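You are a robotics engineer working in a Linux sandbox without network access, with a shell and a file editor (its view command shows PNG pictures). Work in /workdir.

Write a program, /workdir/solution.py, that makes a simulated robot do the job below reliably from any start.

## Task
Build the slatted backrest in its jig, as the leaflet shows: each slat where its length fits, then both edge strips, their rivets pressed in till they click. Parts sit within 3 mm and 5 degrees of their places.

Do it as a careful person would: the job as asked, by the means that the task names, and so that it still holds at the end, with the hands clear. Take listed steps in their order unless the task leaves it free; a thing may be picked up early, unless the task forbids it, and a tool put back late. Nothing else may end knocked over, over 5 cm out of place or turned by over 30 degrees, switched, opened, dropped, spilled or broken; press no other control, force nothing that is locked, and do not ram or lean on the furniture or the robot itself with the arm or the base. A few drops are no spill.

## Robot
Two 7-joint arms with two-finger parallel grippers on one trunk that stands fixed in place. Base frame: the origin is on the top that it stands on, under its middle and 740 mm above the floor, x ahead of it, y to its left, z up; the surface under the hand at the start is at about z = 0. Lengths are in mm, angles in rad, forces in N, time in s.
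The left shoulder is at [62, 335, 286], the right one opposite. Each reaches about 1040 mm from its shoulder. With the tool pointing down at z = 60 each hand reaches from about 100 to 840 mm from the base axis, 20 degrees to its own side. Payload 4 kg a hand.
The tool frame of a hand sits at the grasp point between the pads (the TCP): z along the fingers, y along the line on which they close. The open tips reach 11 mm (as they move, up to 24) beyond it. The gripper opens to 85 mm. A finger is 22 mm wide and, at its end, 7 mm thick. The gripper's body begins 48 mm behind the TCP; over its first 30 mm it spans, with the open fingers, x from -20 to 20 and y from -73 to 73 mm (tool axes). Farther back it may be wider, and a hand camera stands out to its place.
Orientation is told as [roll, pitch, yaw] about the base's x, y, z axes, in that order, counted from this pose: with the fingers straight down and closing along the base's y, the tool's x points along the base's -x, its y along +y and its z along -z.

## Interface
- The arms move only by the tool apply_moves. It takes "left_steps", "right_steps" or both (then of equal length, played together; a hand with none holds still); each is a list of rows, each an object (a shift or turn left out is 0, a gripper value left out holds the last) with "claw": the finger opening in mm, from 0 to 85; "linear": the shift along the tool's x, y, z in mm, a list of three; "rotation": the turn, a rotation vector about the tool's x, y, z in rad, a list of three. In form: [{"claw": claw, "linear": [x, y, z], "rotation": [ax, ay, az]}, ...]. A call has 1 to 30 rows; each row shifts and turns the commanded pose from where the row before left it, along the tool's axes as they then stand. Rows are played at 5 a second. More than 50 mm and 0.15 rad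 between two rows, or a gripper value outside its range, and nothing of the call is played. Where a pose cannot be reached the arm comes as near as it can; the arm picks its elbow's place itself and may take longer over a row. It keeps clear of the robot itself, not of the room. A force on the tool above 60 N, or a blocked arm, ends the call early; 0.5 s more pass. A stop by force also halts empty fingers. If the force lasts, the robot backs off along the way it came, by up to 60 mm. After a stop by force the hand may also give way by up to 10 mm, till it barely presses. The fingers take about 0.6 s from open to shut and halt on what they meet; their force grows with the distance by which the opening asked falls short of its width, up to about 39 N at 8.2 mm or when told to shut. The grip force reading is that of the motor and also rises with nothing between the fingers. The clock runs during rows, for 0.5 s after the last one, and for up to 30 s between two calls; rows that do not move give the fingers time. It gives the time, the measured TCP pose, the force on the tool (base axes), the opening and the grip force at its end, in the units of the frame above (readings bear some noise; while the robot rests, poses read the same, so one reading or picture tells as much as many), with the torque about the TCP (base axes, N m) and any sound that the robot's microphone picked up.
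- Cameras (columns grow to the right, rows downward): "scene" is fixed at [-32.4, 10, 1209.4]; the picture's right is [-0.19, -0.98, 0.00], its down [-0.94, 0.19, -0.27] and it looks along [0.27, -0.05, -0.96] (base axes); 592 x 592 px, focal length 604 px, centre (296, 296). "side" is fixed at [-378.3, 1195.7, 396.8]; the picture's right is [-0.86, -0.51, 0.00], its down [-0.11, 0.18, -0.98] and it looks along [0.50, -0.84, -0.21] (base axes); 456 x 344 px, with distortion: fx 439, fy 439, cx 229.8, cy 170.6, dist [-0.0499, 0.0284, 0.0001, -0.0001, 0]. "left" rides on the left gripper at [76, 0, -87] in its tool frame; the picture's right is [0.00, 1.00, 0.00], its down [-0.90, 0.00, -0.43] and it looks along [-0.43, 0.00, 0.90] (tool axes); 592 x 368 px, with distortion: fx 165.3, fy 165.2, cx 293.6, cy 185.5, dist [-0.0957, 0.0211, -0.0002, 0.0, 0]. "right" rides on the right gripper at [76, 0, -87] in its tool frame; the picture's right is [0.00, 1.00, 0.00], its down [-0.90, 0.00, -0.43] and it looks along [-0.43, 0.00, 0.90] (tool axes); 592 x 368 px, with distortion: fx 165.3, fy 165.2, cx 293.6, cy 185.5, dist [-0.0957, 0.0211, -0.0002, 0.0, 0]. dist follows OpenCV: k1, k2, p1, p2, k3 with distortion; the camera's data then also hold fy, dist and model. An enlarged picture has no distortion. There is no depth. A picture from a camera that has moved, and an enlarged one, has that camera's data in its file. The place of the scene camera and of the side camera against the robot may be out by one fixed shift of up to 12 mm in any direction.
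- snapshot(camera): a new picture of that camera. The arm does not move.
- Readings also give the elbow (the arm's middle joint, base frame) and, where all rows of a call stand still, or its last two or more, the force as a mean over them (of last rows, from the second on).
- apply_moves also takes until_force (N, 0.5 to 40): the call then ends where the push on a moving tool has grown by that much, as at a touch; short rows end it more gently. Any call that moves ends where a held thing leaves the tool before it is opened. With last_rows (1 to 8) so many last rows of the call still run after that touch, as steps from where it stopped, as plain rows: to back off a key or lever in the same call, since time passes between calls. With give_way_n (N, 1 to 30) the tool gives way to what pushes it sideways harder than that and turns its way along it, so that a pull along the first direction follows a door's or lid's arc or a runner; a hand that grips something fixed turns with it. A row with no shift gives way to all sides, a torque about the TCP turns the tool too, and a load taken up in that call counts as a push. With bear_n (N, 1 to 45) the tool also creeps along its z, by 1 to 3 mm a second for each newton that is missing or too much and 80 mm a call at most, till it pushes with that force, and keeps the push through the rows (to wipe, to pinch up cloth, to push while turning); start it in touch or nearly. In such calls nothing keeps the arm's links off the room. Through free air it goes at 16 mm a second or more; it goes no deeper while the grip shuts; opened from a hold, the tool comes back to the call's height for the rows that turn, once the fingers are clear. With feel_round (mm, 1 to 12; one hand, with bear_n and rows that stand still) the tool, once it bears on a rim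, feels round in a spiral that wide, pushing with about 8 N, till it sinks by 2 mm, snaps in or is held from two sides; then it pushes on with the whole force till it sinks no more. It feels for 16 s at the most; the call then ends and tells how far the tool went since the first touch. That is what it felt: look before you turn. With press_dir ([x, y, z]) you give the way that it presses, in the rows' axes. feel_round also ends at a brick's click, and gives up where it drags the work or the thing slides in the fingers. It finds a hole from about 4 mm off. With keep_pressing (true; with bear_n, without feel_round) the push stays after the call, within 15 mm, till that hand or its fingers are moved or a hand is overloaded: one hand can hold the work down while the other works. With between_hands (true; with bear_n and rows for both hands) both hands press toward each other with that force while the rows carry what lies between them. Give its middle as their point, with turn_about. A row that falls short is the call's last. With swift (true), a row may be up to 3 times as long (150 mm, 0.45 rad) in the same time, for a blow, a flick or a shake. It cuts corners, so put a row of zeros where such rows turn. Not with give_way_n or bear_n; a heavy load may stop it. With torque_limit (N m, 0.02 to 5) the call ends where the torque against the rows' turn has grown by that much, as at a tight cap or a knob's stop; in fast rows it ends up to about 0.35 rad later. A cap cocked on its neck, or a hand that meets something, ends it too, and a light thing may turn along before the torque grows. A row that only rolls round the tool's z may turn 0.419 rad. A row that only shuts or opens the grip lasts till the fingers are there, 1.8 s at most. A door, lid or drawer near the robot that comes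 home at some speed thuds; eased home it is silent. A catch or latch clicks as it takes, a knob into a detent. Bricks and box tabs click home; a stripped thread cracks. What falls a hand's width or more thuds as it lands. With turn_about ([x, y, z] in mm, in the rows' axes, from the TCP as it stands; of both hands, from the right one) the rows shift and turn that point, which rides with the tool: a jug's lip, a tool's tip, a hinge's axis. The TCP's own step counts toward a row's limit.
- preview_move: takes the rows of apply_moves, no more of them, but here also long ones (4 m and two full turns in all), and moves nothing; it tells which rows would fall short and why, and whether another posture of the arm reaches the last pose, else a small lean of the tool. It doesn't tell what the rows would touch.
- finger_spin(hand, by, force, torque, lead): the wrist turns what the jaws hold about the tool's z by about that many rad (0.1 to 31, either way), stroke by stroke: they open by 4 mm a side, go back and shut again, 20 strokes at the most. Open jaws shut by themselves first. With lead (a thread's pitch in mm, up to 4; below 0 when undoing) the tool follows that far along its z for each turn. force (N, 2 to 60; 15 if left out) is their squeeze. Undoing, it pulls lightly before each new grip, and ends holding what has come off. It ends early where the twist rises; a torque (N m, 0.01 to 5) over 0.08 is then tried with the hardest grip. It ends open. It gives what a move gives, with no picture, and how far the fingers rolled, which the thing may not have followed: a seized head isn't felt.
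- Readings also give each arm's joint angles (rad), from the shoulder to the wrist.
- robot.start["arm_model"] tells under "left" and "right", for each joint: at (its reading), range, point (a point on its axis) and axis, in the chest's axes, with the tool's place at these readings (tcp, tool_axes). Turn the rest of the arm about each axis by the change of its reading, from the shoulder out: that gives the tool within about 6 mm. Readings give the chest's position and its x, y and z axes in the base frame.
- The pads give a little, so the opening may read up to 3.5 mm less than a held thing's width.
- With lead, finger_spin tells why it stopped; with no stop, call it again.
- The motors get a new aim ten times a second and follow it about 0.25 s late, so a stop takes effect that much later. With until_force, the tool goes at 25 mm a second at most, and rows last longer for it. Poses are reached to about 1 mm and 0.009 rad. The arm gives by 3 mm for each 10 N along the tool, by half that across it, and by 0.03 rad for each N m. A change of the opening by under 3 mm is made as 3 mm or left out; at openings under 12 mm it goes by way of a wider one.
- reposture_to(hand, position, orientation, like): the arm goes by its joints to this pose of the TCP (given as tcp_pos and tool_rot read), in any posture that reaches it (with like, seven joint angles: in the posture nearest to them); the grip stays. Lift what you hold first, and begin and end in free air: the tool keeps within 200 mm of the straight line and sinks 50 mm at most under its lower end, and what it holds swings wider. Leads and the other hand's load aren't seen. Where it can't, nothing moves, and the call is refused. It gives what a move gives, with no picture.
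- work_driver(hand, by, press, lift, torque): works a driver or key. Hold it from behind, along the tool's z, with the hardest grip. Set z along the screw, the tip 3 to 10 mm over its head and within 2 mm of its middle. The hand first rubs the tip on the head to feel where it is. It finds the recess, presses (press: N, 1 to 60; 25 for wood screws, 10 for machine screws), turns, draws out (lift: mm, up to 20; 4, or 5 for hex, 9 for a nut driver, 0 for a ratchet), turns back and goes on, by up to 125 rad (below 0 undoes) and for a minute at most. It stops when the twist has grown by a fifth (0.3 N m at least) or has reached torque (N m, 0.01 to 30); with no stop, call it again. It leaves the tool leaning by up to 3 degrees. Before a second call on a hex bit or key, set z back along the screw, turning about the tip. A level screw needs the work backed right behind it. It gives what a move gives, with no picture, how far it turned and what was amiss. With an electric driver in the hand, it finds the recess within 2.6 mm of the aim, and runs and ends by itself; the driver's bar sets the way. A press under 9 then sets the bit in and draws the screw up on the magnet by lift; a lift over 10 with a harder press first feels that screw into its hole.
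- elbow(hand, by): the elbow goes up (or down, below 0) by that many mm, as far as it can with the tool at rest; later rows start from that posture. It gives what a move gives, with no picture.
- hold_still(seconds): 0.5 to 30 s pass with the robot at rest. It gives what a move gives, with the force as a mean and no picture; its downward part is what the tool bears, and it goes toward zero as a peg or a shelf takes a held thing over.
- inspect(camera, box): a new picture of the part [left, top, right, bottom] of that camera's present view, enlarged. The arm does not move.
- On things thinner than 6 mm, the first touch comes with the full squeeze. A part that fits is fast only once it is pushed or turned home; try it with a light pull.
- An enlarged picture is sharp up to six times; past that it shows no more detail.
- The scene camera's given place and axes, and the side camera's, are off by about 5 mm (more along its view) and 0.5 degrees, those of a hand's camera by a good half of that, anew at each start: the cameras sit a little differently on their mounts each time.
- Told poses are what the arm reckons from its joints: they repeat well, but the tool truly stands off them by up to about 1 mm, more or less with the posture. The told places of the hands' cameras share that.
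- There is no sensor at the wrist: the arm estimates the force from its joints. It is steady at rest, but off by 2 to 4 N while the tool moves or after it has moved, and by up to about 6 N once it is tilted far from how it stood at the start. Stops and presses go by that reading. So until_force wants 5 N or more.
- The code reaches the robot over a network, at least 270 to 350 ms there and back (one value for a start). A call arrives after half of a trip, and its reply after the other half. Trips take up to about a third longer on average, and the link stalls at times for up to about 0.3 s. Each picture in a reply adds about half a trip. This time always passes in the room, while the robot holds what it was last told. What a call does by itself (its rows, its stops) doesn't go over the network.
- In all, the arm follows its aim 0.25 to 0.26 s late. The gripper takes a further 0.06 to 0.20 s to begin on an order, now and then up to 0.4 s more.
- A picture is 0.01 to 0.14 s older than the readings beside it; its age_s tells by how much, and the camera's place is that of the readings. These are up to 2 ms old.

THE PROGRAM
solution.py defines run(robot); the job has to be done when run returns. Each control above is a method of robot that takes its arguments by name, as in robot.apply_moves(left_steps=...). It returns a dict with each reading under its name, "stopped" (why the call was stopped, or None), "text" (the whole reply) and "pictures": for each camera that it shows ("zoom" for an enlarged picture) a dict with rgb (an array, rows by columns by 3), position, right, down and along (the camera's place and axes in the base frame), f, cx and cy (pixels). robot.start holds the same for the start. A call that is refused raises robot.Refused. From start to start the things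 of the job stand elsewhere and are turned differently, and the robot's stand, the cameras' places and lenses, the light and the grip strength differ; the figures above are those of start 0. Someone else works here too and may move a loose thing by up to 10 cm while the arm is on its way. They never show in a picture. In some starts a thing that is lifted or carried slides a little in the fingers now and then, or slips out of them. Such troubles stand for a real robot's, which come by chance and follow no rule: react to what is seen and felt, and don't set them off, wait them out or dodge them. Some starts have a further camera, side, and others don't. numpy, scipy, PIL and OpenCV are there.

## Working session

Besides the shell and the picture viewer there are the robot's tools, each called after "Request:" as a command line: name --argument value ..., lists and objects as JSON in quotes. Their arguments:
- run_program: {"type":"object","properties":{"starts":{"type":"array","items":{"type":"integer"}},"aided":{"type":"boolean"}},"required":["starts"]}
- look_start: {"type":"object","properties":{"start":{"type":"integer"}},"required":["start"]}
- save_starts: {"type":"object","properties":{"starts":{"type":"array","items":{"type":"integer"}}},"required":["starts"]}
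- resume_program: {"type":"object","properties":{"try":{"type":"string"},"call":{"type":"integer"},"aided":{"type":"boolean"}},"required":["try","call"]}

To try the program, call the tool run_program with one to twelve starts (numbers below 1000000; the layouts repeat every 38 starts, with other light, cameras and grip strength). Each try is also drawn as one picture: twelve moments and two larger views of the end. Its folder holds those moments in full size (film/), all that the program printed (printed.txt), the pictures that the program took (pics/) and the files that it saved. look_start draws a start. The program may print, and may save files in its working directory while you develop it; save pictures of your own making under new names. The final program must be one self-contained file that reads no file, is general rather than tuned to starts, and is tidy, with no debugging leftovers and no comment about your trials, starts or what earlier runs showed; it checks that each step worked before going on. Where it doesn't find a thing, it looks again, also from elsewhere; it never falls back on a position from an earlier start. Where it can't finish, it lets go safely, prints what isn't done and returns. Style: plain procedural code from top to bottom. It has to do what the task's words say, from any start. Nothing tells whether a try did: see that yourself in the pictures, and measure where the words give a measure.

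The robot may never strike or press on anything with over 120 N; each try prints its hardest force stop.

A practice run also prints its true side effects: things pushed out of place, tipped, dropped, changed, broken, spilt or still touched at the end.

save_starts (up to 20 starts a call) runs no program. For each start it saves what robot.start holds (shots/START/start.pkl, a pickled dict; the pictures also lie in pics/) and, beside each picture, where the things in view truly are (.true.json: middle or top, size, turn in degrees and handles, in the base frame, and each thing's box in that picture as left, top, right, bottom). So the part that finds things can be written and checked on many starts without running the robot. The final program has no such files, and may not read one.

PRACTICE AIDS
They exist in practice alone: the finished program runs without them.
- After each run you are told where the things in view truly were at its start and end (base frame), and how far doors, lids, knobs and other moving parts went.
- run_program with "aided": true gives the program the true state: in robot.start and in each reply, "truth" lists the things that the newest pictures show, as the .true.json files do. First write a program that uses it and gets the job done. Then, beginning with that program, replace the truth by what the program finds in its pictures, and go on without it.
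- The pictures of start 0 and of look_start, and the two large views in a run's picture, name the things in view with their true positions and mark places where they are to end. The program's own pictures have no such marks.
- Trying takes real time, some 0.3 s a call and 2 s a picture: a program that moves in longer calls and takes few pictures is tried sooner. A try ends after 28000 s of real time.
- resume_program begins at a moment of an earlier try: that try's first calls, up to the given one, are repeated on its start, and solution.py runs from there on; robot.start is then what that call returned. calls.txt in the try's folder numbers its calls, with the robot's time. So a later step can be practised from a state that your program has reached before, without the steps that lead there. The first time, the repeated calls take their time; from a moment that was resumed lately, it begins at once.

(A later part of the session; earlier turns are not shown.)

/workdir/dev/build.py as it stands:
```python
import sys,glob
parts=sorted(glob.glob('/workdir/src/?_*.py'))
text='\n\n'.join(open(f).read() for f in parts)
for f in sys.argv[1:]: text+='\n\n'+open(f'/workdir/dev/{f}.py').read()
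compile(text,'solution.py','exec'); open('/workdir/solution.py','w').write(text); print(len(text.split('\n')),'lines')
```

Request:
run_program --starts '[253,291,329,294,287,288,286,301]'

```text
start 253: the program ran to its end; ended at 1253 s after 672 calls; force stops 0; side effects: none; picture: runs/068_start253/film.png
truly, at the start (base frame, mm): back slat middle [409.0, 208.0, 14.0], turned -1.0 degrees; back slat middle [367.0, 259.0, 14.0], turned -2.0 degrees; back slat middle [332.0, 315.0, 14.0], turned 3.0 degrees; back slat middle [365.0, 358.0, 14.0], turned 1.0 degrees; back slat middle [358.0, -288.0, 14.0], turned -5.0 degrees; back slat middle [356.0, -340.0, 14.0], turned 0.0 degrees; back slat middle [318.0, -382.0, 14.0], turned -3.0 degrees; edge strip middle [321.0, 419.0, 4.0], turned -96.0 degrees; edge strip middle [330.0, -430.0, 4.0], turned -88.0 degrees; push rivet middle [159.0, -336.0, 8.0], turned 20.0 degrees; push rivet middle [344.0, -473.0, 8.0], turned -72.0 degrees; push rivet middle [146.0, -112.0, 8.0], turned 150.0 degrees; push rivet middle [108.0, -266.0, 8.0], turned -156.0 degrees; leaflet middle [662.0, -36.0, 133.0], turned -88.0 degrees; backrest frame middle [361.0, -15.0, 19.0], turned -90.0 degrees
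truly, at the end (base frame, mm): back slat middle [362.0, -14.0, 30.0], turned -90.0 degrees; back slat middle [278.0, -14.0, 30.0], turned -90.0 degrees; back slat middle [418.0, -15.0, 30.0], turned 90.0 degrees; back slat middle [334.0, -15.0, 30.0], turned 90.0 degrees; back slat middle [446.0, -14.0, 30.0], turned -90.0 degrees; back slat middle [306.0, -14.0, 30.0], turned 90.0 degrees; back slat middle [390.0, -15.0, 30.0], turned -90.0 degrees; edge strip middle [362.0, 111.0, 28.0], turned -100.0 degrees; edge strip middle [362.0, -140.0, 28.0], turned -80.0 degrees; push rivet middle [251.0, -158.0, 28.0], turned 169.0 degrees; push rivet middle [251.0, 129.0, 28.0], turned -123.0 degrees; push rivet middle [473.0, -121.0, 28.0], turned -79.0 degrees; push rivet middle [473.0, 92.0, 28.0], turned -145.0 degrees; arm pad middle [326.0, 520.0, 14.0], turned -90.0 degrees; cross screwdriver middle [500.0, 627.0, 101.0], turned -90.0 degrees; pad plate middle [356.0, 605.0, 6.0], turned -90.0 degrees
The backrest is built.
events  clicks 4 2510 s real 89 cpu

start 291: the program ran to its end; ended at 1641 s after 947 calls; force stops 0; side effects: none; picture: runs/068_start291/film.png
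truly, at the start (base frame, mm): back slat middle [409.0, 208.0, 14.0], turned -1.0 degrees; back slat middle [367.0, 259.0, 14.0], turned -2.0 degrees; back slat middle [332.0, 315.0, 14.0], turned 3.0 degrees; back slat middle [365.0, 358.0, 14.0], turned 1.0 degrees; back slat middle [358.0, -288.0, 14.0], turned -5.0 degrees; back slat middle [356.0, -340.0, 14.0], turned 0.0 degrees; back slat middle [318.0, -382.0, 14.0], turned -3.0 degrees; edge strip middle [321.0, 419.0, 4.0], turned -96.0 degrees; edge strip middle [330.0, -430.0, 4.0], turned -88.0 degrees; push rivet middle [159.0, -336.0, 8.0], turned 20.0 degrees; push rivet middle [344.0, -473.0, 8.0], turned -72.0 degrees; push rivet middle [146.0, -112.0, 8.0], turned 150.0 degrees; push rivet middle [108.0, -266.0, 8.0], turned -156.0 degrees; leaflet middle [662.0, -36.0, 133.0], turned -88.0 degrees; backrest frame middle [361.0, -15.0, 19.0], turned -90.0 degrees
truly, at the end (base frame, mm): back slat middle [362.0, -15.0, 30.0], turned -90.0 degrees; back slat middle [278.0, -16.0, 30.0], turned -90.0 degrees; back slat middle [418.0, -16.0, 30.0], turned 90.0 degrees; back slat middle [334.0, -16.0, 30.0], turned 90.0 degrees; back slat middle [446.0, -15.0, 30.0], turned -90.0 degrees; back slat middle [306.0, -16.0, 30.0], turned 90.0 degrees; back slat middle [389.0, -16.0, 30.0], turned -90.0 degrees; edge strip middle [362.0, 110.0, 28.0], turned -100.0 degrees; edge strip middle [361.0, -141.0, 28.0], turned -80.0 degrees; push rivet middle [472.0, 91.0, 28.0], turned 111.0 degrees; push rivet middle [250.0, 128.0, 28.0], turned -108.0 degrees; push rivet middle [472.0, -122.0, 28.0], turned -124.0 degrees; push rivet middle [250.0, -160.0, 28.0], turned -137.0 degrees; arm pad middle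 [326.0, 520.0, 14.0], turned -90.0 degrees; pad plate middle [356.0, 605.0, 6.0], turned -90.0 degrees; trigger spring middle [236.0, 645.0, 10.0], turned -90.0 degrees
The backrest is built.
events rivet 1: the rivet does not stand in its; rivet 2: slipped; rivet 2: the rivet does not go into the ; rivet 3: slipped; rivet 3: slipped clicks 4 3853 s real 108 cpu

start 329: the program ran to its end; ended at 1485 s after 788 calls; force stops 0; side effects: none; picture: runs/068_start329/film.png
truly, at the start (base frame, mm): back slat middle [409.0, 208.0, 14.0], turned -1.0 degrees; back slat middle [367.0, 259.0, 14.0], turned -2.0 degrees; back slat middle [332.0, 315.0, 14.0], turned 3.0 degrees; back slat middle [365.0, 358.0, 14.0], turned 1.0 degrees; back slat middle [358.0, -288.0, 14.0], turned -5.0 degrees; back slat middle [356.0, -340.0, 14.0], turned 0.0 degrees; back slat middle [318.0, -382.0, 14.0], turned -3.0 degrees; edge strip middle [321.0, 419.0, 4.0], turned -96.0 degrees; edge strip middle [330.0, -430.0, 4.0], turned -88.0 degrees; push rivet middle [159.0, -336.0, 8.0], turned 20.0 degrees; push rivet middle [344.0, -473.0, 8.0], turned -72.0 degrees; push rivet middle [146.0, -112.0, 8.0], turned 150.0 degrees; push rivet middle [108.0, -266.0, 8.0], turned -156.0 degrees; leaflet middle [662.0, -36.0, 133.0], turned -88.0 degrees; backrest frame middle [361.0, -15.0, 19.0], turned -90.0 degrees
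truly, at the end (base frame, mm): back slat middle [362.0, -15.0, 30.0], turned -90.0 degrees; back slat middle [278.0, -16.0, 30.0], turned -90.0 degrees; back slat middle [418.0, -16.0, 30.0], turned 90.0 degrees; back slat middle [334.0, -16.0, 30.0], turned 90.0 degrees; back slat middle [446.0, -16.0, 30.0], turned -90.0 degrees; back slat middle [306.0, -15.0, 30.0], turned -90.0 degrees; back slat middle [390.0, -16.0, 30.0], turned -90.0 degrees; edge strip middle [362.0, 110.0, 28.0], turned -100.0 degrees; edge strip middle [361.0, -141.0, 28.0], turned -80.0 degrees; push rivet middle [250.0, -159.0, 28.0], turned 172.0 degrees; push rivet middle [251.0, 128.0, 28.0], turned -125.0 degrees; push rivet middle [473.0, -122.0, 28.0], turned -85.0 degrees; push rivet middle [473.0, 90.0, 28.0], turned -66.0 degrees; arm pad middle [326.0, 520.0, 14.0], turned -90.0 degrees; pad plate middle [356.0, 605.0, 6.0], turned -90.0 degrees; arm column middle [366.0, 685.0, 42.0], turned -90.0 degrees
The backrest is built.
events slat 1: does not lie where it was seen; slat 5: slipped; slat 6: slipped; strip 1: slipped; strip 1: does not lie in its seat; rivet 1: does not lie where it was seen clicks 4 2697 s real 123 cpu

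start 294: the program ran to its end; ended at 1458 s after 754 calls; force stops 0; side effects: none; picture: runs/068_start294/film.png
truly, at the start (base frame, mm): back slat middle [265.0, 217.0, 14.0], turned 0.0 degrees; back slat middle [340.0, 260.0, 14.0], turned -2.0 degrees; back slat middle [303.0, 336.0, 14.0], turned 5.0 degrees; back slat middle [247.0, 384.0, 14.0], turned 1.0 degrees; back slat middle [372.0, -316.0, 14.0], turned -4.0 degrees; back slat middle [395.0, -528.0, 14.0], turned -165.0 degrees; back slat middle [289.0, -386.0, 14.0], turned 172.0 degrees; edge strip middle [346.0, 457.0, 4.0], turned -89.0 degrees; edge strip middle [434.0, -442.0, 4.0], turned -90.0 degrees; push rivet middle [186.0, -222.0, 8.0], turned 100.0 degrees; push rivet middle [228.0, -240.0, 6.0], turned 116.0 degrees; push rivet middle [324.0, -268.0, 8.0], turned -43.0 degrees; push rivet middle [515.0, -221.0, 8.0], turned 31.0 degrees; backrest frame middle [361.0, -15.0, 19.0], turned -90.0 degrees; leaflet middle [661.0, -108.0, 133.0], turned -91.0 degrees
truly, at the end (base frame, mm): back slat middle [362.0, -15.0, 30.0], turned -90.0 degrees; back slat middle [278.0, -14.0, 30.0], turned -90.0 degrees; back slat middle [418.0, -15.0, 30.0], turned 90.0 degrees; back slat middle [334.0, -14.0, 30.0], turned 90.0 degrees; back slat middle [446.0, -14.0, 30.0], turned -90.0 degrees; back slat middle [306.0, -14.0, 30.0], turned -90.0 degrees; back slat middle [390.0, -15.0, 30.0], turned 90.0 degrees; edge strip middle [362.0, 110.0, 28.0], turned 80.0 degrees; edge strip middle [362.0, -140.0, 28.0], turned -80.0 degrees; push rivet middle [473.0, 91.0, 28.0], turned -53.0 degrees; push rivet middle [251.0, -158.0, 28.0], turned 142.0 degrees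; push rivet middle [251.0, 129.0, 28.0], turned -111.0 degrees; push rivet middle [473.0, -121.0, 28.0], turned -107.0 degrees; arm pad middle [326.0, 520.0, 14.0], turned -90.0 degrees; cross screwdriver middle [500.0, 627.0, 101.0], turned -90.0 degrees; pad plate middle [356.0, 605.0, 6.0], turned -90.0 degrees
The backrest is built.
events strip 2: slipped; strip 2: does not lie in its seat; rivet 1: slipped; rivet 2: slipped clicks 4 2600 s real 95 cpu

start 287: the program ran to its end; ended at 1337 s after 795 calls; force stops 0; side effects: none; picture: runs/068_start287/film.png
truly, at the start (base frame, mm): back slat middle [246.0, 153.0, 14.0], turned 1.0 degrees; back slat middle [298.0, 214.0, 14.0], turned 0.0 degrees; back slat middle [265.0, 252.0, 14.0], turned 0.0 degrees; back slat middle [310.0, 315.0, 14.0], turned -5.0 degrees; back slat middle [295.0, -333.0, 14.0], turned -1.0 degrees; back slat middle [257.0, -385.0, 14.0], turned 0.0 degrees; back slat middle [306.0, -456.0, 14.0], turned 2.0 degrees; edge strip middle [238.0, 378.0, 4.0], turned -85.0 degrees; edge strip middle [272.0, -579.0, 4.0], turned 121.0 degrees; push rivet middle [108.0, -197.0, 8.0], turned -53.0 degrees; push rivet middle [29.0, -176.0, 8.0], turned -86.0 degrees; push rivet middle [381.0, -268.0, 8.0], turned -38.0 degrees; push rivet middle [141.0, -267.0, 8.0], turned -98.0 degrees; leaflet middle [603.0, -138.0, 133.0], turned -91.0 degrees; backrest frame middle [311.0, -65.0, 19.0], turned -90.0 degrees
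truly, at the end (base frame, mm): back slat middle [312.0, -65.0, 30.0], turned 90.0 degrees; back slat middle [227.0, -66.0, 30.0], turned -90.0 degrees; back slat middle [368.0, -65.0, 30.0], turned 90.0 degrees; back slat middle [284.0, -65.0, 30.0], turned -90.0 degrees; back slat middle [396.0, -65.0, 30.0], turned -90.0 degrees; back slat middle [256.0, -65.0, 30.0], turned 90.0 degrees; back slat middle [340.0, -65.0, 30.0], turned 90.0 degrees; edge strip middle [311.0, 60.0, 28.0], turned -100.0 degrees; edge strip middle [311.0, -190.0, 28.0], turned 100.0 degrees; push rivet middle [422.0, 41.0, 28.0], turned 57.0 degrees; push rivet middle [200.0, 79.0, 28.0], turned -146.0 degrees; push rivet middle [423.0, -171.0, 28.0], turned 82.0 degrees; push rivet middle [201.0, -209.0, 28.0], turned 143.0 degrees; cross screwdriver middle [450.0, 577.0, 101.0], turned -90.0 degrees; arm pad middle [276.0, 470.0, 14.0], turned -90.0 degrees; electric cross screwdriver middle [450.0, 662.0, 159.0], turned -90.0 degrees
The backrest is built.
events slat 1: does not lie where it was seen; slat 6: does not go into its seat clicks 4 2441 s real 100 cpu

start 288: the program ran to its end; ended at 1178 s after 661 calls; force stops 0; side effects: none; picture: runs/068_start288/film.png
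truly, at the start (base frame, mm): back slat middle [303.0, 214.0, 14.0], turned -6.0 degrees; back slat middle [277.0, 268.0, 14.0], turned 0.0 degrees; back slat middle [405.0, 317.0, 14.0], turned 1.0 degrees; back slat middle [389.0, 367.0, 14.0], turned 3.0 degrees; back slat middle [356.0, -290.0, 14.0], turned 0.0 degrees; back slat middle [427.0, -327.0, 14.0], turned -1.0 degrees; back slat middle [350.0, -405.0, 14.0], turned -1.0 degrees; edge strip middle [254.0, 439.0, 4.0], turned -93.0 degrees; edge strip middle [376.0, -486.0, 4.0], turned 80.0 degrees; push rivet middle [156.0, 34.0, 8.0], turned -103.0 degrees; push rivet middle [86.0, -73.0, 8.0], turned 132.0 degrees; push rivet middle [335.0, -215.0, 8.0], turned -110.0 degrees; push rivet middle [445.0, -206.0, 10.0], turned -104.0 degrees; leaflet middle [658.0, -34.0, 133.0], turned -90.0 degrees; backrest frame middle [361.0, -15.0, 19.0], turned -90.0 degrees; arm pad middle [326.0, 520.0, 14.0], turned -90.0 degrees
truly, at the end (base frame, mm): back slat middle [362.0, -15.0, 30.0], turned -90.0 degrees; back slat middle [278.0, -15.0, 30.0], turned -90.0 degrees; back slat middle [418.0, -15.0, 30.0], turned 90.0 degrees; back slat middle [334.0, -15.0, 30.0], turned 90.0 degrees; back slat middle [446.0, -14.0, 30.0], turned -90.0 degrees; back slat middle [306.0, -14.0, 30.0], turned -90.0 degrees; back slat middle [390.0, -14.0, 30.0], turned -90.0 degrees; edge strip middle [361.0, 110.0, 28.0], turned -100.0 degrees; edge strip middle [362.0, -140.0, 28.0], turned 100.0 degrees; push rivet middle [472.0, 92.0, 28.0], turned 56.0 degrees; push rivet middle [250.0, 129.0, 28.0], turned -48.0 degrees; push rivet middle [251.0, -159.0, 28.0], turned -166.0 degrees; push rivet middle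 [473.0, -121.0, 28.0], turned 102.0 degrees; arm pad middle [326.0, 520.0, 14.0], turned -90.0 degrees; cross screwdriver middle [500.0, 628.0, 101.0], turned -90.0 degrees; pad plate middle [356.0, 605.0, 6.0], turned -90.0 degrees
truly, parts that move: way bar (green end pushed in: it drives in; red: o slides from -5 (shut) to 5 (open) mm: 5 at the start, 5 to 5 on the way, 5 at the end
The backrest is built.
events  clicks 4 2272 s real 91 cpu

start 286: the program ran to its end; ended at 1262 s after 669 calls; force stops 0; side effects: none; picture: runs/068_start286/film.png
truly, at the start (base frame, mm): back slat middle [251.0, 220.0, 14.0], turned 3.0 degrees; back slat middle [298.0, 269.0, 14.0], turned 0.0 degrees; back slat middle [367.0, 308.0, 14.0], turned 0.0 degrees; back slat middle [436.0, 349.0, 14.0], turned 0.0 degrees; back slat middle [356.0, -290.0, 14.0], turned 0.0 degrees; back slat middle [278.0, -337.0, 14.0], turned -5.0 degrees; back slat middle [356.0, -390.0, 14.0], turned 0.0 degrees; edge strip middle [317.0, 443.0, 4.0], turned -96.0 degrees; edge strip middle [335.0, -490.0, 4.0], turned -116.0 degrees; push rivet middle [166.0, -83.0, 8.0], turned 179.0 degrees; push rivet middle [495.0, -268.0, 8.0], turned 17.0 degrees; push rivet middle [144.0, -265.0, 8.0], turned -142.0 degrees; push rivet middle [169.0, -209.0, 8.0], turned -71.0 degrees; leaflet middle [634.0, 110.0, 133.0], turned -88.0 degrees; backrest frame middle [361.0, -15.0, 19.0], turned -90.0 degrees
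truly, at the end (base frame, mm): back slat middle [362.0, -15.0, 30.0], turned 90.0 degrees; back slat middle [278.0, -15.0, 30.0], turned 90.0 degrees; back slat middle [418.0, -15.0, 30.0], turned 90.0 degrees; back slat middle [334.0, -15.0, 30.0], turned -90.0 degrees; back slat middle [446.0, -15.0, 30.0], turned 90.0 degrees; back slat middle [306.0, -15.0, 30.0], turned 90.0 degrees; back slat middle [390.0, -15.0, 30.0], turned 90.0 degrees; edge strip middle [362.0, 110.0, 28.0], turned 80.0 degrees; edge strip middle [362.0, -140.0, 28.0], turned -80.0 degrees; push rivet middle [251.0, -159.0, 28.0], turned 169.0 degrees; push rivet middle [473.0, -121.0, 28.0], turned 80.0 degrees; push rivet middle [251.0, 129.0, 28.0], turned -129.0 degrees; push rivet middle [473.0, 91.0, 28.0], turned -66.0 degrees; arm pad middle [326.0, 520.0, 14.0], turned -90.0 degrees; cross screwdriver middle [500.0, 627.0, 101.0], turned -90.0 degrees; pad plate middle [356.0, 605.0, 6.0], turned -90.0 degrees
The backrest is built.
events strip 2: does not lie in its seat; rivet 4: does not lie where it was seen; rivet 4: does not lie where it was seen clicks 4 2353 s real 86 cpu

start 301: the program ran to its end; ended at 1558 s after 833 calls; force stops 0; side effects: none; picture: runs/068_start301/film.png
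truly, at the start (base frame, mm): back slat middle [145.0, 63.0, 14.0], turned 78.0 degrees; back slat middle [310.0, 240.0, 14.0], turned 2.0 degrees; back slat middle [378.0, 301.0, 14.0], turned 3.0 degrees; back slat middle [450.0, 347.0, 14.0], turned 1.0 degrees; back slat middle [335.0, -290.0, 14.0], turned 3.0 degrees; back slat middle [338.0, -348.0, 14.0], turned 0.0 degrees; back slat middle [396.0, -399.0, 14.0], turned -3.0 degrees; edge strip middle [279.0, 407.0, 4.0], turned -85.0 degrees; edge strip middle [322.0, -450.0, 4.0], turned -90.0 degrees; push rivet middle [497.0, -215.0, 12.0], turned -99.0 degrees; push rivet middle [457.0, -529.0, 8.0], turned -1.0 degrees; push rivet middle [163.0, -129.0, 8.0], turned 172.0 degrees; push rivet middle [84.0, -219.0, 8.0], turned -163.0 degrees; leaflet middle [630.0, 30.0, 133.0], turned -90.0 degrees; backrest frame middle [361.0, -15.0, 19.0], turned -90.0 degrees
truly, at the end (base frame, mm): back slat middle [362.0, -15.0, 30.0], turned 90.0 degrees; back slat middle [277.0, -15.0, 30.0], turned 90.0 degrees; back slat middle [417.0, -15.0, 30.0], turned 90.0 degrees; back slat middle [334.0, -15.0, 30.0], turned 90.0 degrees; back slat middle [445.0, -15.0, 30.0], turned 90.0 degrees; back slat middle [306.0, -15.0, 30.0], turned 90.0 degrees; back slat middle [389.0, -15.0, 30.0], turned -90.0 degrees; edge strip middle [361.0, 110.0, 28.0], turned -100.0 degrees; edge strip middle [362.0, -140.0, 28.0], turned -80.0 degrees; push rivet middle [472.0, -121.0, 28.0], turned -79.0 degrees; push rivet middle [250.0, 129.0, 28.0], turned -124.0 degrees; push rivet middle [250.0, -159.0, 28.0], turned -99.0 degrees; push rivet middle [472.0, 91.0, 28.0], turned -120.0 degrees; arm pad middle [326.0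, 520.0, 14.0], turned -90.0 degrees; cross screwdriver middle [500.0, 627.0, 101.0], turned -90.0 degrees; pad plate middle [356.0, 605.0, 6.0], turned -90.0 degrees
The backrest is built.
events slat 4: slipped; slat 4: the fingers found nothing; slat 4: does not lie where it was seen; strip 1: does not lie in its seat; strip 2: slipped; rivet 2: does not lie where it was seen; rivet 4: does not lie where it was seen; rivet 4: does not lie where it was seen clicks 4 2994 s real 138 cpu
```

```bash
cd /workdir; grep -c "HELD DOWN" runs/068_*/log.txt; grep -h "^took rivet" runs/068_*/log.txt | grep -E " -?45\.8| -?45\.9" | cut -c1-150; echo; for r in 253 294; do awk '/== rivet 1/{f=1} /== press rivet 1/{f=0} f' runs/068_start$r/log.txt | grep -E "^(==|!!|took|examined|set down|   closed)" | cut -c1-150 | head -44; echo; done
```

```text
runs/068_start253/log.txt:0
runs/068_start286/log.txt:0
runs/068_start287/log.txt:0
runs/068_start288/log.txt:0
runs/068_start291/log.txt:0
runs/068_start294/log.txt:0
runs/068_start301/log.txt:0
runs/068_start329/log.txt:0
took rivet left cost 3.8/3.8 [ 114.13 -259.49   24.78 -136.83  -45.84  180.  ] open 24.5+11 width 24.0 39.9 t 749.6
took rivet right cost 2.4/2.6 [ 146.38 -264.62   25.26  -33.25   45.84  180.  ] open 14.9+11 width 14.8 40.5 t 1081.8
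took rivet right cost 2.7/2.7 [ 153.56 -272.68   27.43  -26.34   45.84  180.  ] open 14.9+11 width 14.8 35.5 t 938.3
took rivet left cost 3.8/3.8 [ 115.53 -259.66   24.75 -136.89  -45.84 -180.  ] open 24.4+11 width 23.9 43.9 t 727.0
took rivet left cost 3.8/3.8 [ 115.6  -259.47   24.67 -137.01  -45.84 -180.  ] open 24.4+11 width 24.0 47.7 t 985.6

== rivet 1 pic 127 call 357 t 613.7
examined rivet [ 146.63 -106.43    7.88 -101.21   -2.6     0.18] 0.99/1.00 cpu 1.1
   closed 14.8
took rivet left cost 1.0/1.0 [ 146.73 -105.89   26.68 -101.21    0.   -180.  ] open 14.9+11 width 14.8 39.3 t 634.3
set down left cost 3.8/3.8 [435.   240.    27.2    0.    20.05 180.  ] open 0.0+0 [429.45 240.62   9.36   0.2   17.51   0.29] cpu 2.2 t 649.2
== rivet 1 pic 130 call 375 t 649.2
examined rivet [429.06 239.94   8.31  -0.01  17.79   0.23] 0.99/1.00 cpu 1.0
   closed 14.4
took rivet right cost 1.0/1.3 [416.17 239.94  25.92  -0.01 -36.21 180.  ] open 14.9+11 width 14.4 39.9 t 677.5
== rivet 2 pic 137 call 411 t 711.8
examined rivet [ 101.99 -261.28    7.91  -46.83   -3.37   -0.22] 0.99/1.00 cpu 1.4
   closed 24.0
took rivet left cost 3.8/3.8 [ 114.13 -259.49   24.78 -136.83  -45.84  180.  ] open 24.5+11 width 24.0 39.9 t 749.6
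set down left cost 5.0/5.0 [345.   240.    25.45  30.     5.73 180.  ] open 0.0+0 [342.43 231.12   7.4  117.33  -2.32  51.46] cpu 3.1 t 770.8
== rivet 2 pic 140 call 435 t 770.8
examined rivet [ 157.9  -328.93    7.87  -88.4    -2.46    0.21] 1.00/1.00 cpu 1.6
   closed 24.0
took rivet right cost 3.4/3.7 [ 165.17 -335.74   25.83    1.6    31.51  180.  ] open 24.4+11 width 24.0 40.0 t 809.1
set down right cost 5.0/5.0 [ 465.   -330.     26.16    0.      0.    180.  ] open 0.0+0 [ 468.27 -322.92    8.82  -91.09   -1.93   31.86] cpu 4.3 t 8
== rivet 2 pic 143 call 457 t 823.9
examined rivet [ 471.76 -322.37    7.96  -89.2    -4.33   -0.05] 0.99/1.00 cpu 1.3
   closed 14.8
took rivet right cost 1.0/1.0 [ 471.75 -321.82   26.74  -89.2     0.    180.  ] open 14.9+11 width 14.8 39.4 t 846.5
set down right cost 3.4/3.8 [ 495.   -270.     27.2   -30.     20.05  180.  ] open 0.0+0 [ 489.26 -267.08    9.56  -30.27   15.67   -0.27] cpu 2.5 t 8
== rivet 2 pic 146 call 475 t 862.1
examined rivet [ 490.13 -266.93    8.3   -30.14   17.56   -2.29] 0.99/1.00 cpu 1.1
   closed 14.4
took rivet left cost 1.1/1.2 [ 479.2  -260.59   26.21  -30.14  -40.44  180.  ] open 14.9+11 width 14.4 39.7 t 893.9
== rivet 3 pic 153 call 508 t 926.2
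examined rivet [341.27 229.92   7.83 117.7   -3.3   51.44] 0.99/1.00 cpu 1.3
   closed 14.8
took rivet right cost 1.0/1.0 [ 341.63  229.24   26.61  117.7     0.   -180.  ] open 14.7+11 width 14.8 39.7 t 963.4
set down right cost 4.6/4.6 [ 525.   -330.     27.2   -60.     20.05  180.  ] open 0.0+0 [ 522.15 -324.3     9.68  -59.79   16.58   51.44] cpu 3.6 t 9
== rivet 3 pic 156 call 530 t 981.1
examined rivet [ 522.71 -325.29    8.31  -59.48   17.31    0.16] 1.00/1.00 cpu 1.2
   closed 14.4
took rivet left cost 1.2/1.5 [ 516.72 -315.13   26.67  -59.48  -32.69  180.  ] open 14.9+11 width 14.4 40.3 t 1011.6
== rivet 4 pic 163 call 561 t 1038.9
examined rivet [ 351.25 -473.08    7.93  179.16   -3.64    0.05] 0.98/1.00 cpu 1.3
   closed 14.8
took rivet right cost 1.0/1.2 [ 351.8  -473.08   26.72   -0.84    0.    180.  ] open 14.9+11 width 14.8 39.9 t 1062.1
set down right cost 4.1/4.1 [ 435.   -390.     27.2    90.    -20.05  180.  ] open 0.0+0 [ 435.62 -383.89    9.16  -90.16   16.36   -0.23] cpu 2.3 t 1
== rivet 4 pic 166 call 579 t 1079.3
examined rivet [ 436.25 -384.67    8.3   -90.36   17.03    2.1 ] 1.00/1.00 cpu 1.2

== rivet 1 pic 131 call 402 t 725.1
examined rivet [ 520.75 -225.07    7.76  139.95    0.22   -0.39] 0.99/1.00 cpu 1.0
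   closed 14.8
took rivet right cost 1.0/1.0 [ 521.17 -225.42   26.59  139.95   -0.    180.  ] open 14.9+11 width 14.8 35.3 t 747.9
!! travel Setback: the part slipped out of the fingers pic 134 t 760.8
!! set_down Setback: the part slipped out of the fingers pic 134 t 760.8
!!!! rivet 1 the part slipped out of the fingers pic 134 t 760.8
== rivet 1 pic 134 call 417 t 760.8
examined rivet [ 459.12 -305.3     5.7   -38.84  -89.69   38.84] 0.98/1.00 cpu 1.4
   closed 14.8
took rivet right cost 1.4/1.4 [ 459.12 -305.29   25.76  -38.84    0.    180.  ] open 14.7+11 width 14.8 35.7 t 788.4
set down right cost 9.2/10.4 [ 495.   -330.     22.99  -90.    -57.3   180.  ] open 0.0+0 [ 494.84 -346.97   12.15   89.78  -33.08 -141.16] cpu 4.0 t 
== rivet 1 pic 139 call 439 t 809.5
examined rivet [ 495.95 -338.25    7.9    92.     -3.11   -0.1 ] 1.00/1.00 cpu 1.5
   closed 14.8
took rivet right cost 1.0/1.0 [ 495.97 -338.79   26.7    92.      0.    180.  ] open 14.9+11 width 14.8 35.9 t 846.0
set down right cost 3.5/3.8 [ 435.   -330.     27.2   -30.     20.05  180.  ] open 0.0+0 [ 429.69 -326.7     9.34  -29.88   16.78   -0.22] cpu 2.9 t 8
== rivet 1 pic 142 call 462 t 864.0
examined rivet [ 430.61 -325.88    8.31  -28.49   17.76    0.2 ] 1.00/1.00 cpu 1.2
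   closed 14.4
took rivet left cost 0.9/1.1 [ 418.48 -319.3    25.34  -28.49  -44.24  180.  ] open 14.9+11 width 14.4 35.5 t 897.5
== rivet 2 pic 149 call 492 t 923.5
examined rivet [ 227.51 -247.41    8.3    87.84   17.07   -0.64] 0.94/1.00 cpu 1.4
   closed 24.4
took rivet left cost 3.7/3.7 [ 224.62 -240.74   25.63  177.84  -17.19  180.  ] open 24.3+11 width 24.4 35.7 t 957.8
set down left cost 3.6/3.6 [435.   240.    24.14  90.     0.   180.  ] open 0.0+0 [428.07 232.16   8.58  -4.97  16.29 -18.57] cpu 2.7 t 980.8
== rivet 2 pic 152 call 515 t 980.8
examined rivet [ 178.54 -221.48    7.95   -7.7    -4.27    0.04] 0.98/1.00 cpu 1.3
   closed 14.8
took rivet left cost 1.4/1.4 [ 182.09 -221.96   26.34   -7.7    17.19  180.  ] open 14.9+11 width 14.8 36.1 t 1010.0
set down left cost 5.0/5.1 [525.   240.    26.87  30.    34.38 180.  ] open 0.0+0 [517.12 235.35  10.83  30.07  12.52   0.14] cpu 3.4 t 1027.6
== rivet 2 pic 155 call 537 t 1027.6
examined rivet [ 320.56 -275.13    7.9    65.35   -2.97    0.11] 0.96/1.00 cpu 1.4
   closed 14.8
!! take Setback: the part slipped out of the fingers pic 158 t 1063.0
!!!! rivet 2 the part slipped out of the fingers pic 158 t 1063.0
== rivet 2 pic 158 call 555 t 1063.0
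examined rivet [ 327.22 -285.06    5.7    77.31  -89.58  -77.31] 0.99/1.00 cpu 1.2
   closed 14.8
took rivet left cost 1.4/1.6 [ 327.21 -285.06   25.76  -80.19    0.    180.  ] open 14.7+11 width 14.8 35.9 t 1108.2
set down left cost 10.3/11.3 [ 495.    300.     23.68 -120.    -54.43 -180.  ] open 0.0+0 [486.89 285.81  11.68  60.05 -35.01 -99.78] cpu 3.6 t 1130.4
== rivet 2 pic 163 call 580 t 1130.4
examined rivet [428.17 230.56   8.17  -5.18  17.4  -18.63] 1.00/1.00 cpu 1.3
   closed 14.4
```

```bash
cd /workdir; python dev/build.py; python dev/unused.py; awk 'length>120' solution.py | wc -l; md5sum solution.py; cp solution.py /tmp/solution_clean_069.py; rm -rf /tmp/src_068; cp -r src /tmp/src_068; diff /tmp/solution_clean_062.py solution.py; grep -nE "open\(|pickle|print\(|truth|start [0-9]|TODO|debug" solution.py
```

```text
2151 lines
unused global run
121
0
7daa4ad87faa983834d2c19a88f18f85  solution.py
483a484,488
> def is_held_down(hand):
>     """Lift the hand a little with a light pull. A first stop may only mean that the tips have left the table."""
>     return all(slide(hand, moved(job.arm[hand].aim, 12 * UP), 3, until_force=15)["stopped"] for _ in range(2))
> 
> 
1524c1529
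<     shape, along = thing.shape, heading_of(thing.pose[:3, 0])
---
>     shape, along, leans = thing.shape, heading_of(thing.pose[:3, 0]), [0, 0.3, -0.3, 0.55, -0.55]
1530a1536
>         leans += [0.8, -0.8]  # Right beside a tall thing the hand has to lean far away from it.
1543c1549
<         for lean, bite in itertools.product((0, 0.3, -0.3, 0.55, -0.55), bites):
---
>         for lean, bite in itertools.product(leans, bites):
1585c1591,1595
<         if cost is None or seat is None or cost >= allowed:
---
>         if cost is None:
>             return None
>         if headroom(apply(grip.tool, hand_cloud(round(grip.width), 2)), maps.near[-1][1]) < 0:
>             cost += 3  # The fingers may close on something else as well.
>         if seat is None or cost >= allowed:
1657,1659d1666
<     if is_measured(thing) and arm.opening > grip.width + 1.5:
<         move_fingers(hand, grip.width + grip.spare, rest=1)
<         raise Setback("the fingers hold more than the part")
1661a1669,1672
>     if (is_measured(thing) and arm.opening > grip.width + 1.5) or is_held_down(hand):
>         job.missed_at, arm.load = middle_of(thing), None
>         move_fingers(hand, grip.width + grip.spare, rest=1)
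>         raise Setback("the fingers hold more than the part")
2144:        print("The backrest is built.")
2148:        print(f"The backrest is not finished ({trouble}). Not done: {', '.join(undone) or 'all of it'}.")
```

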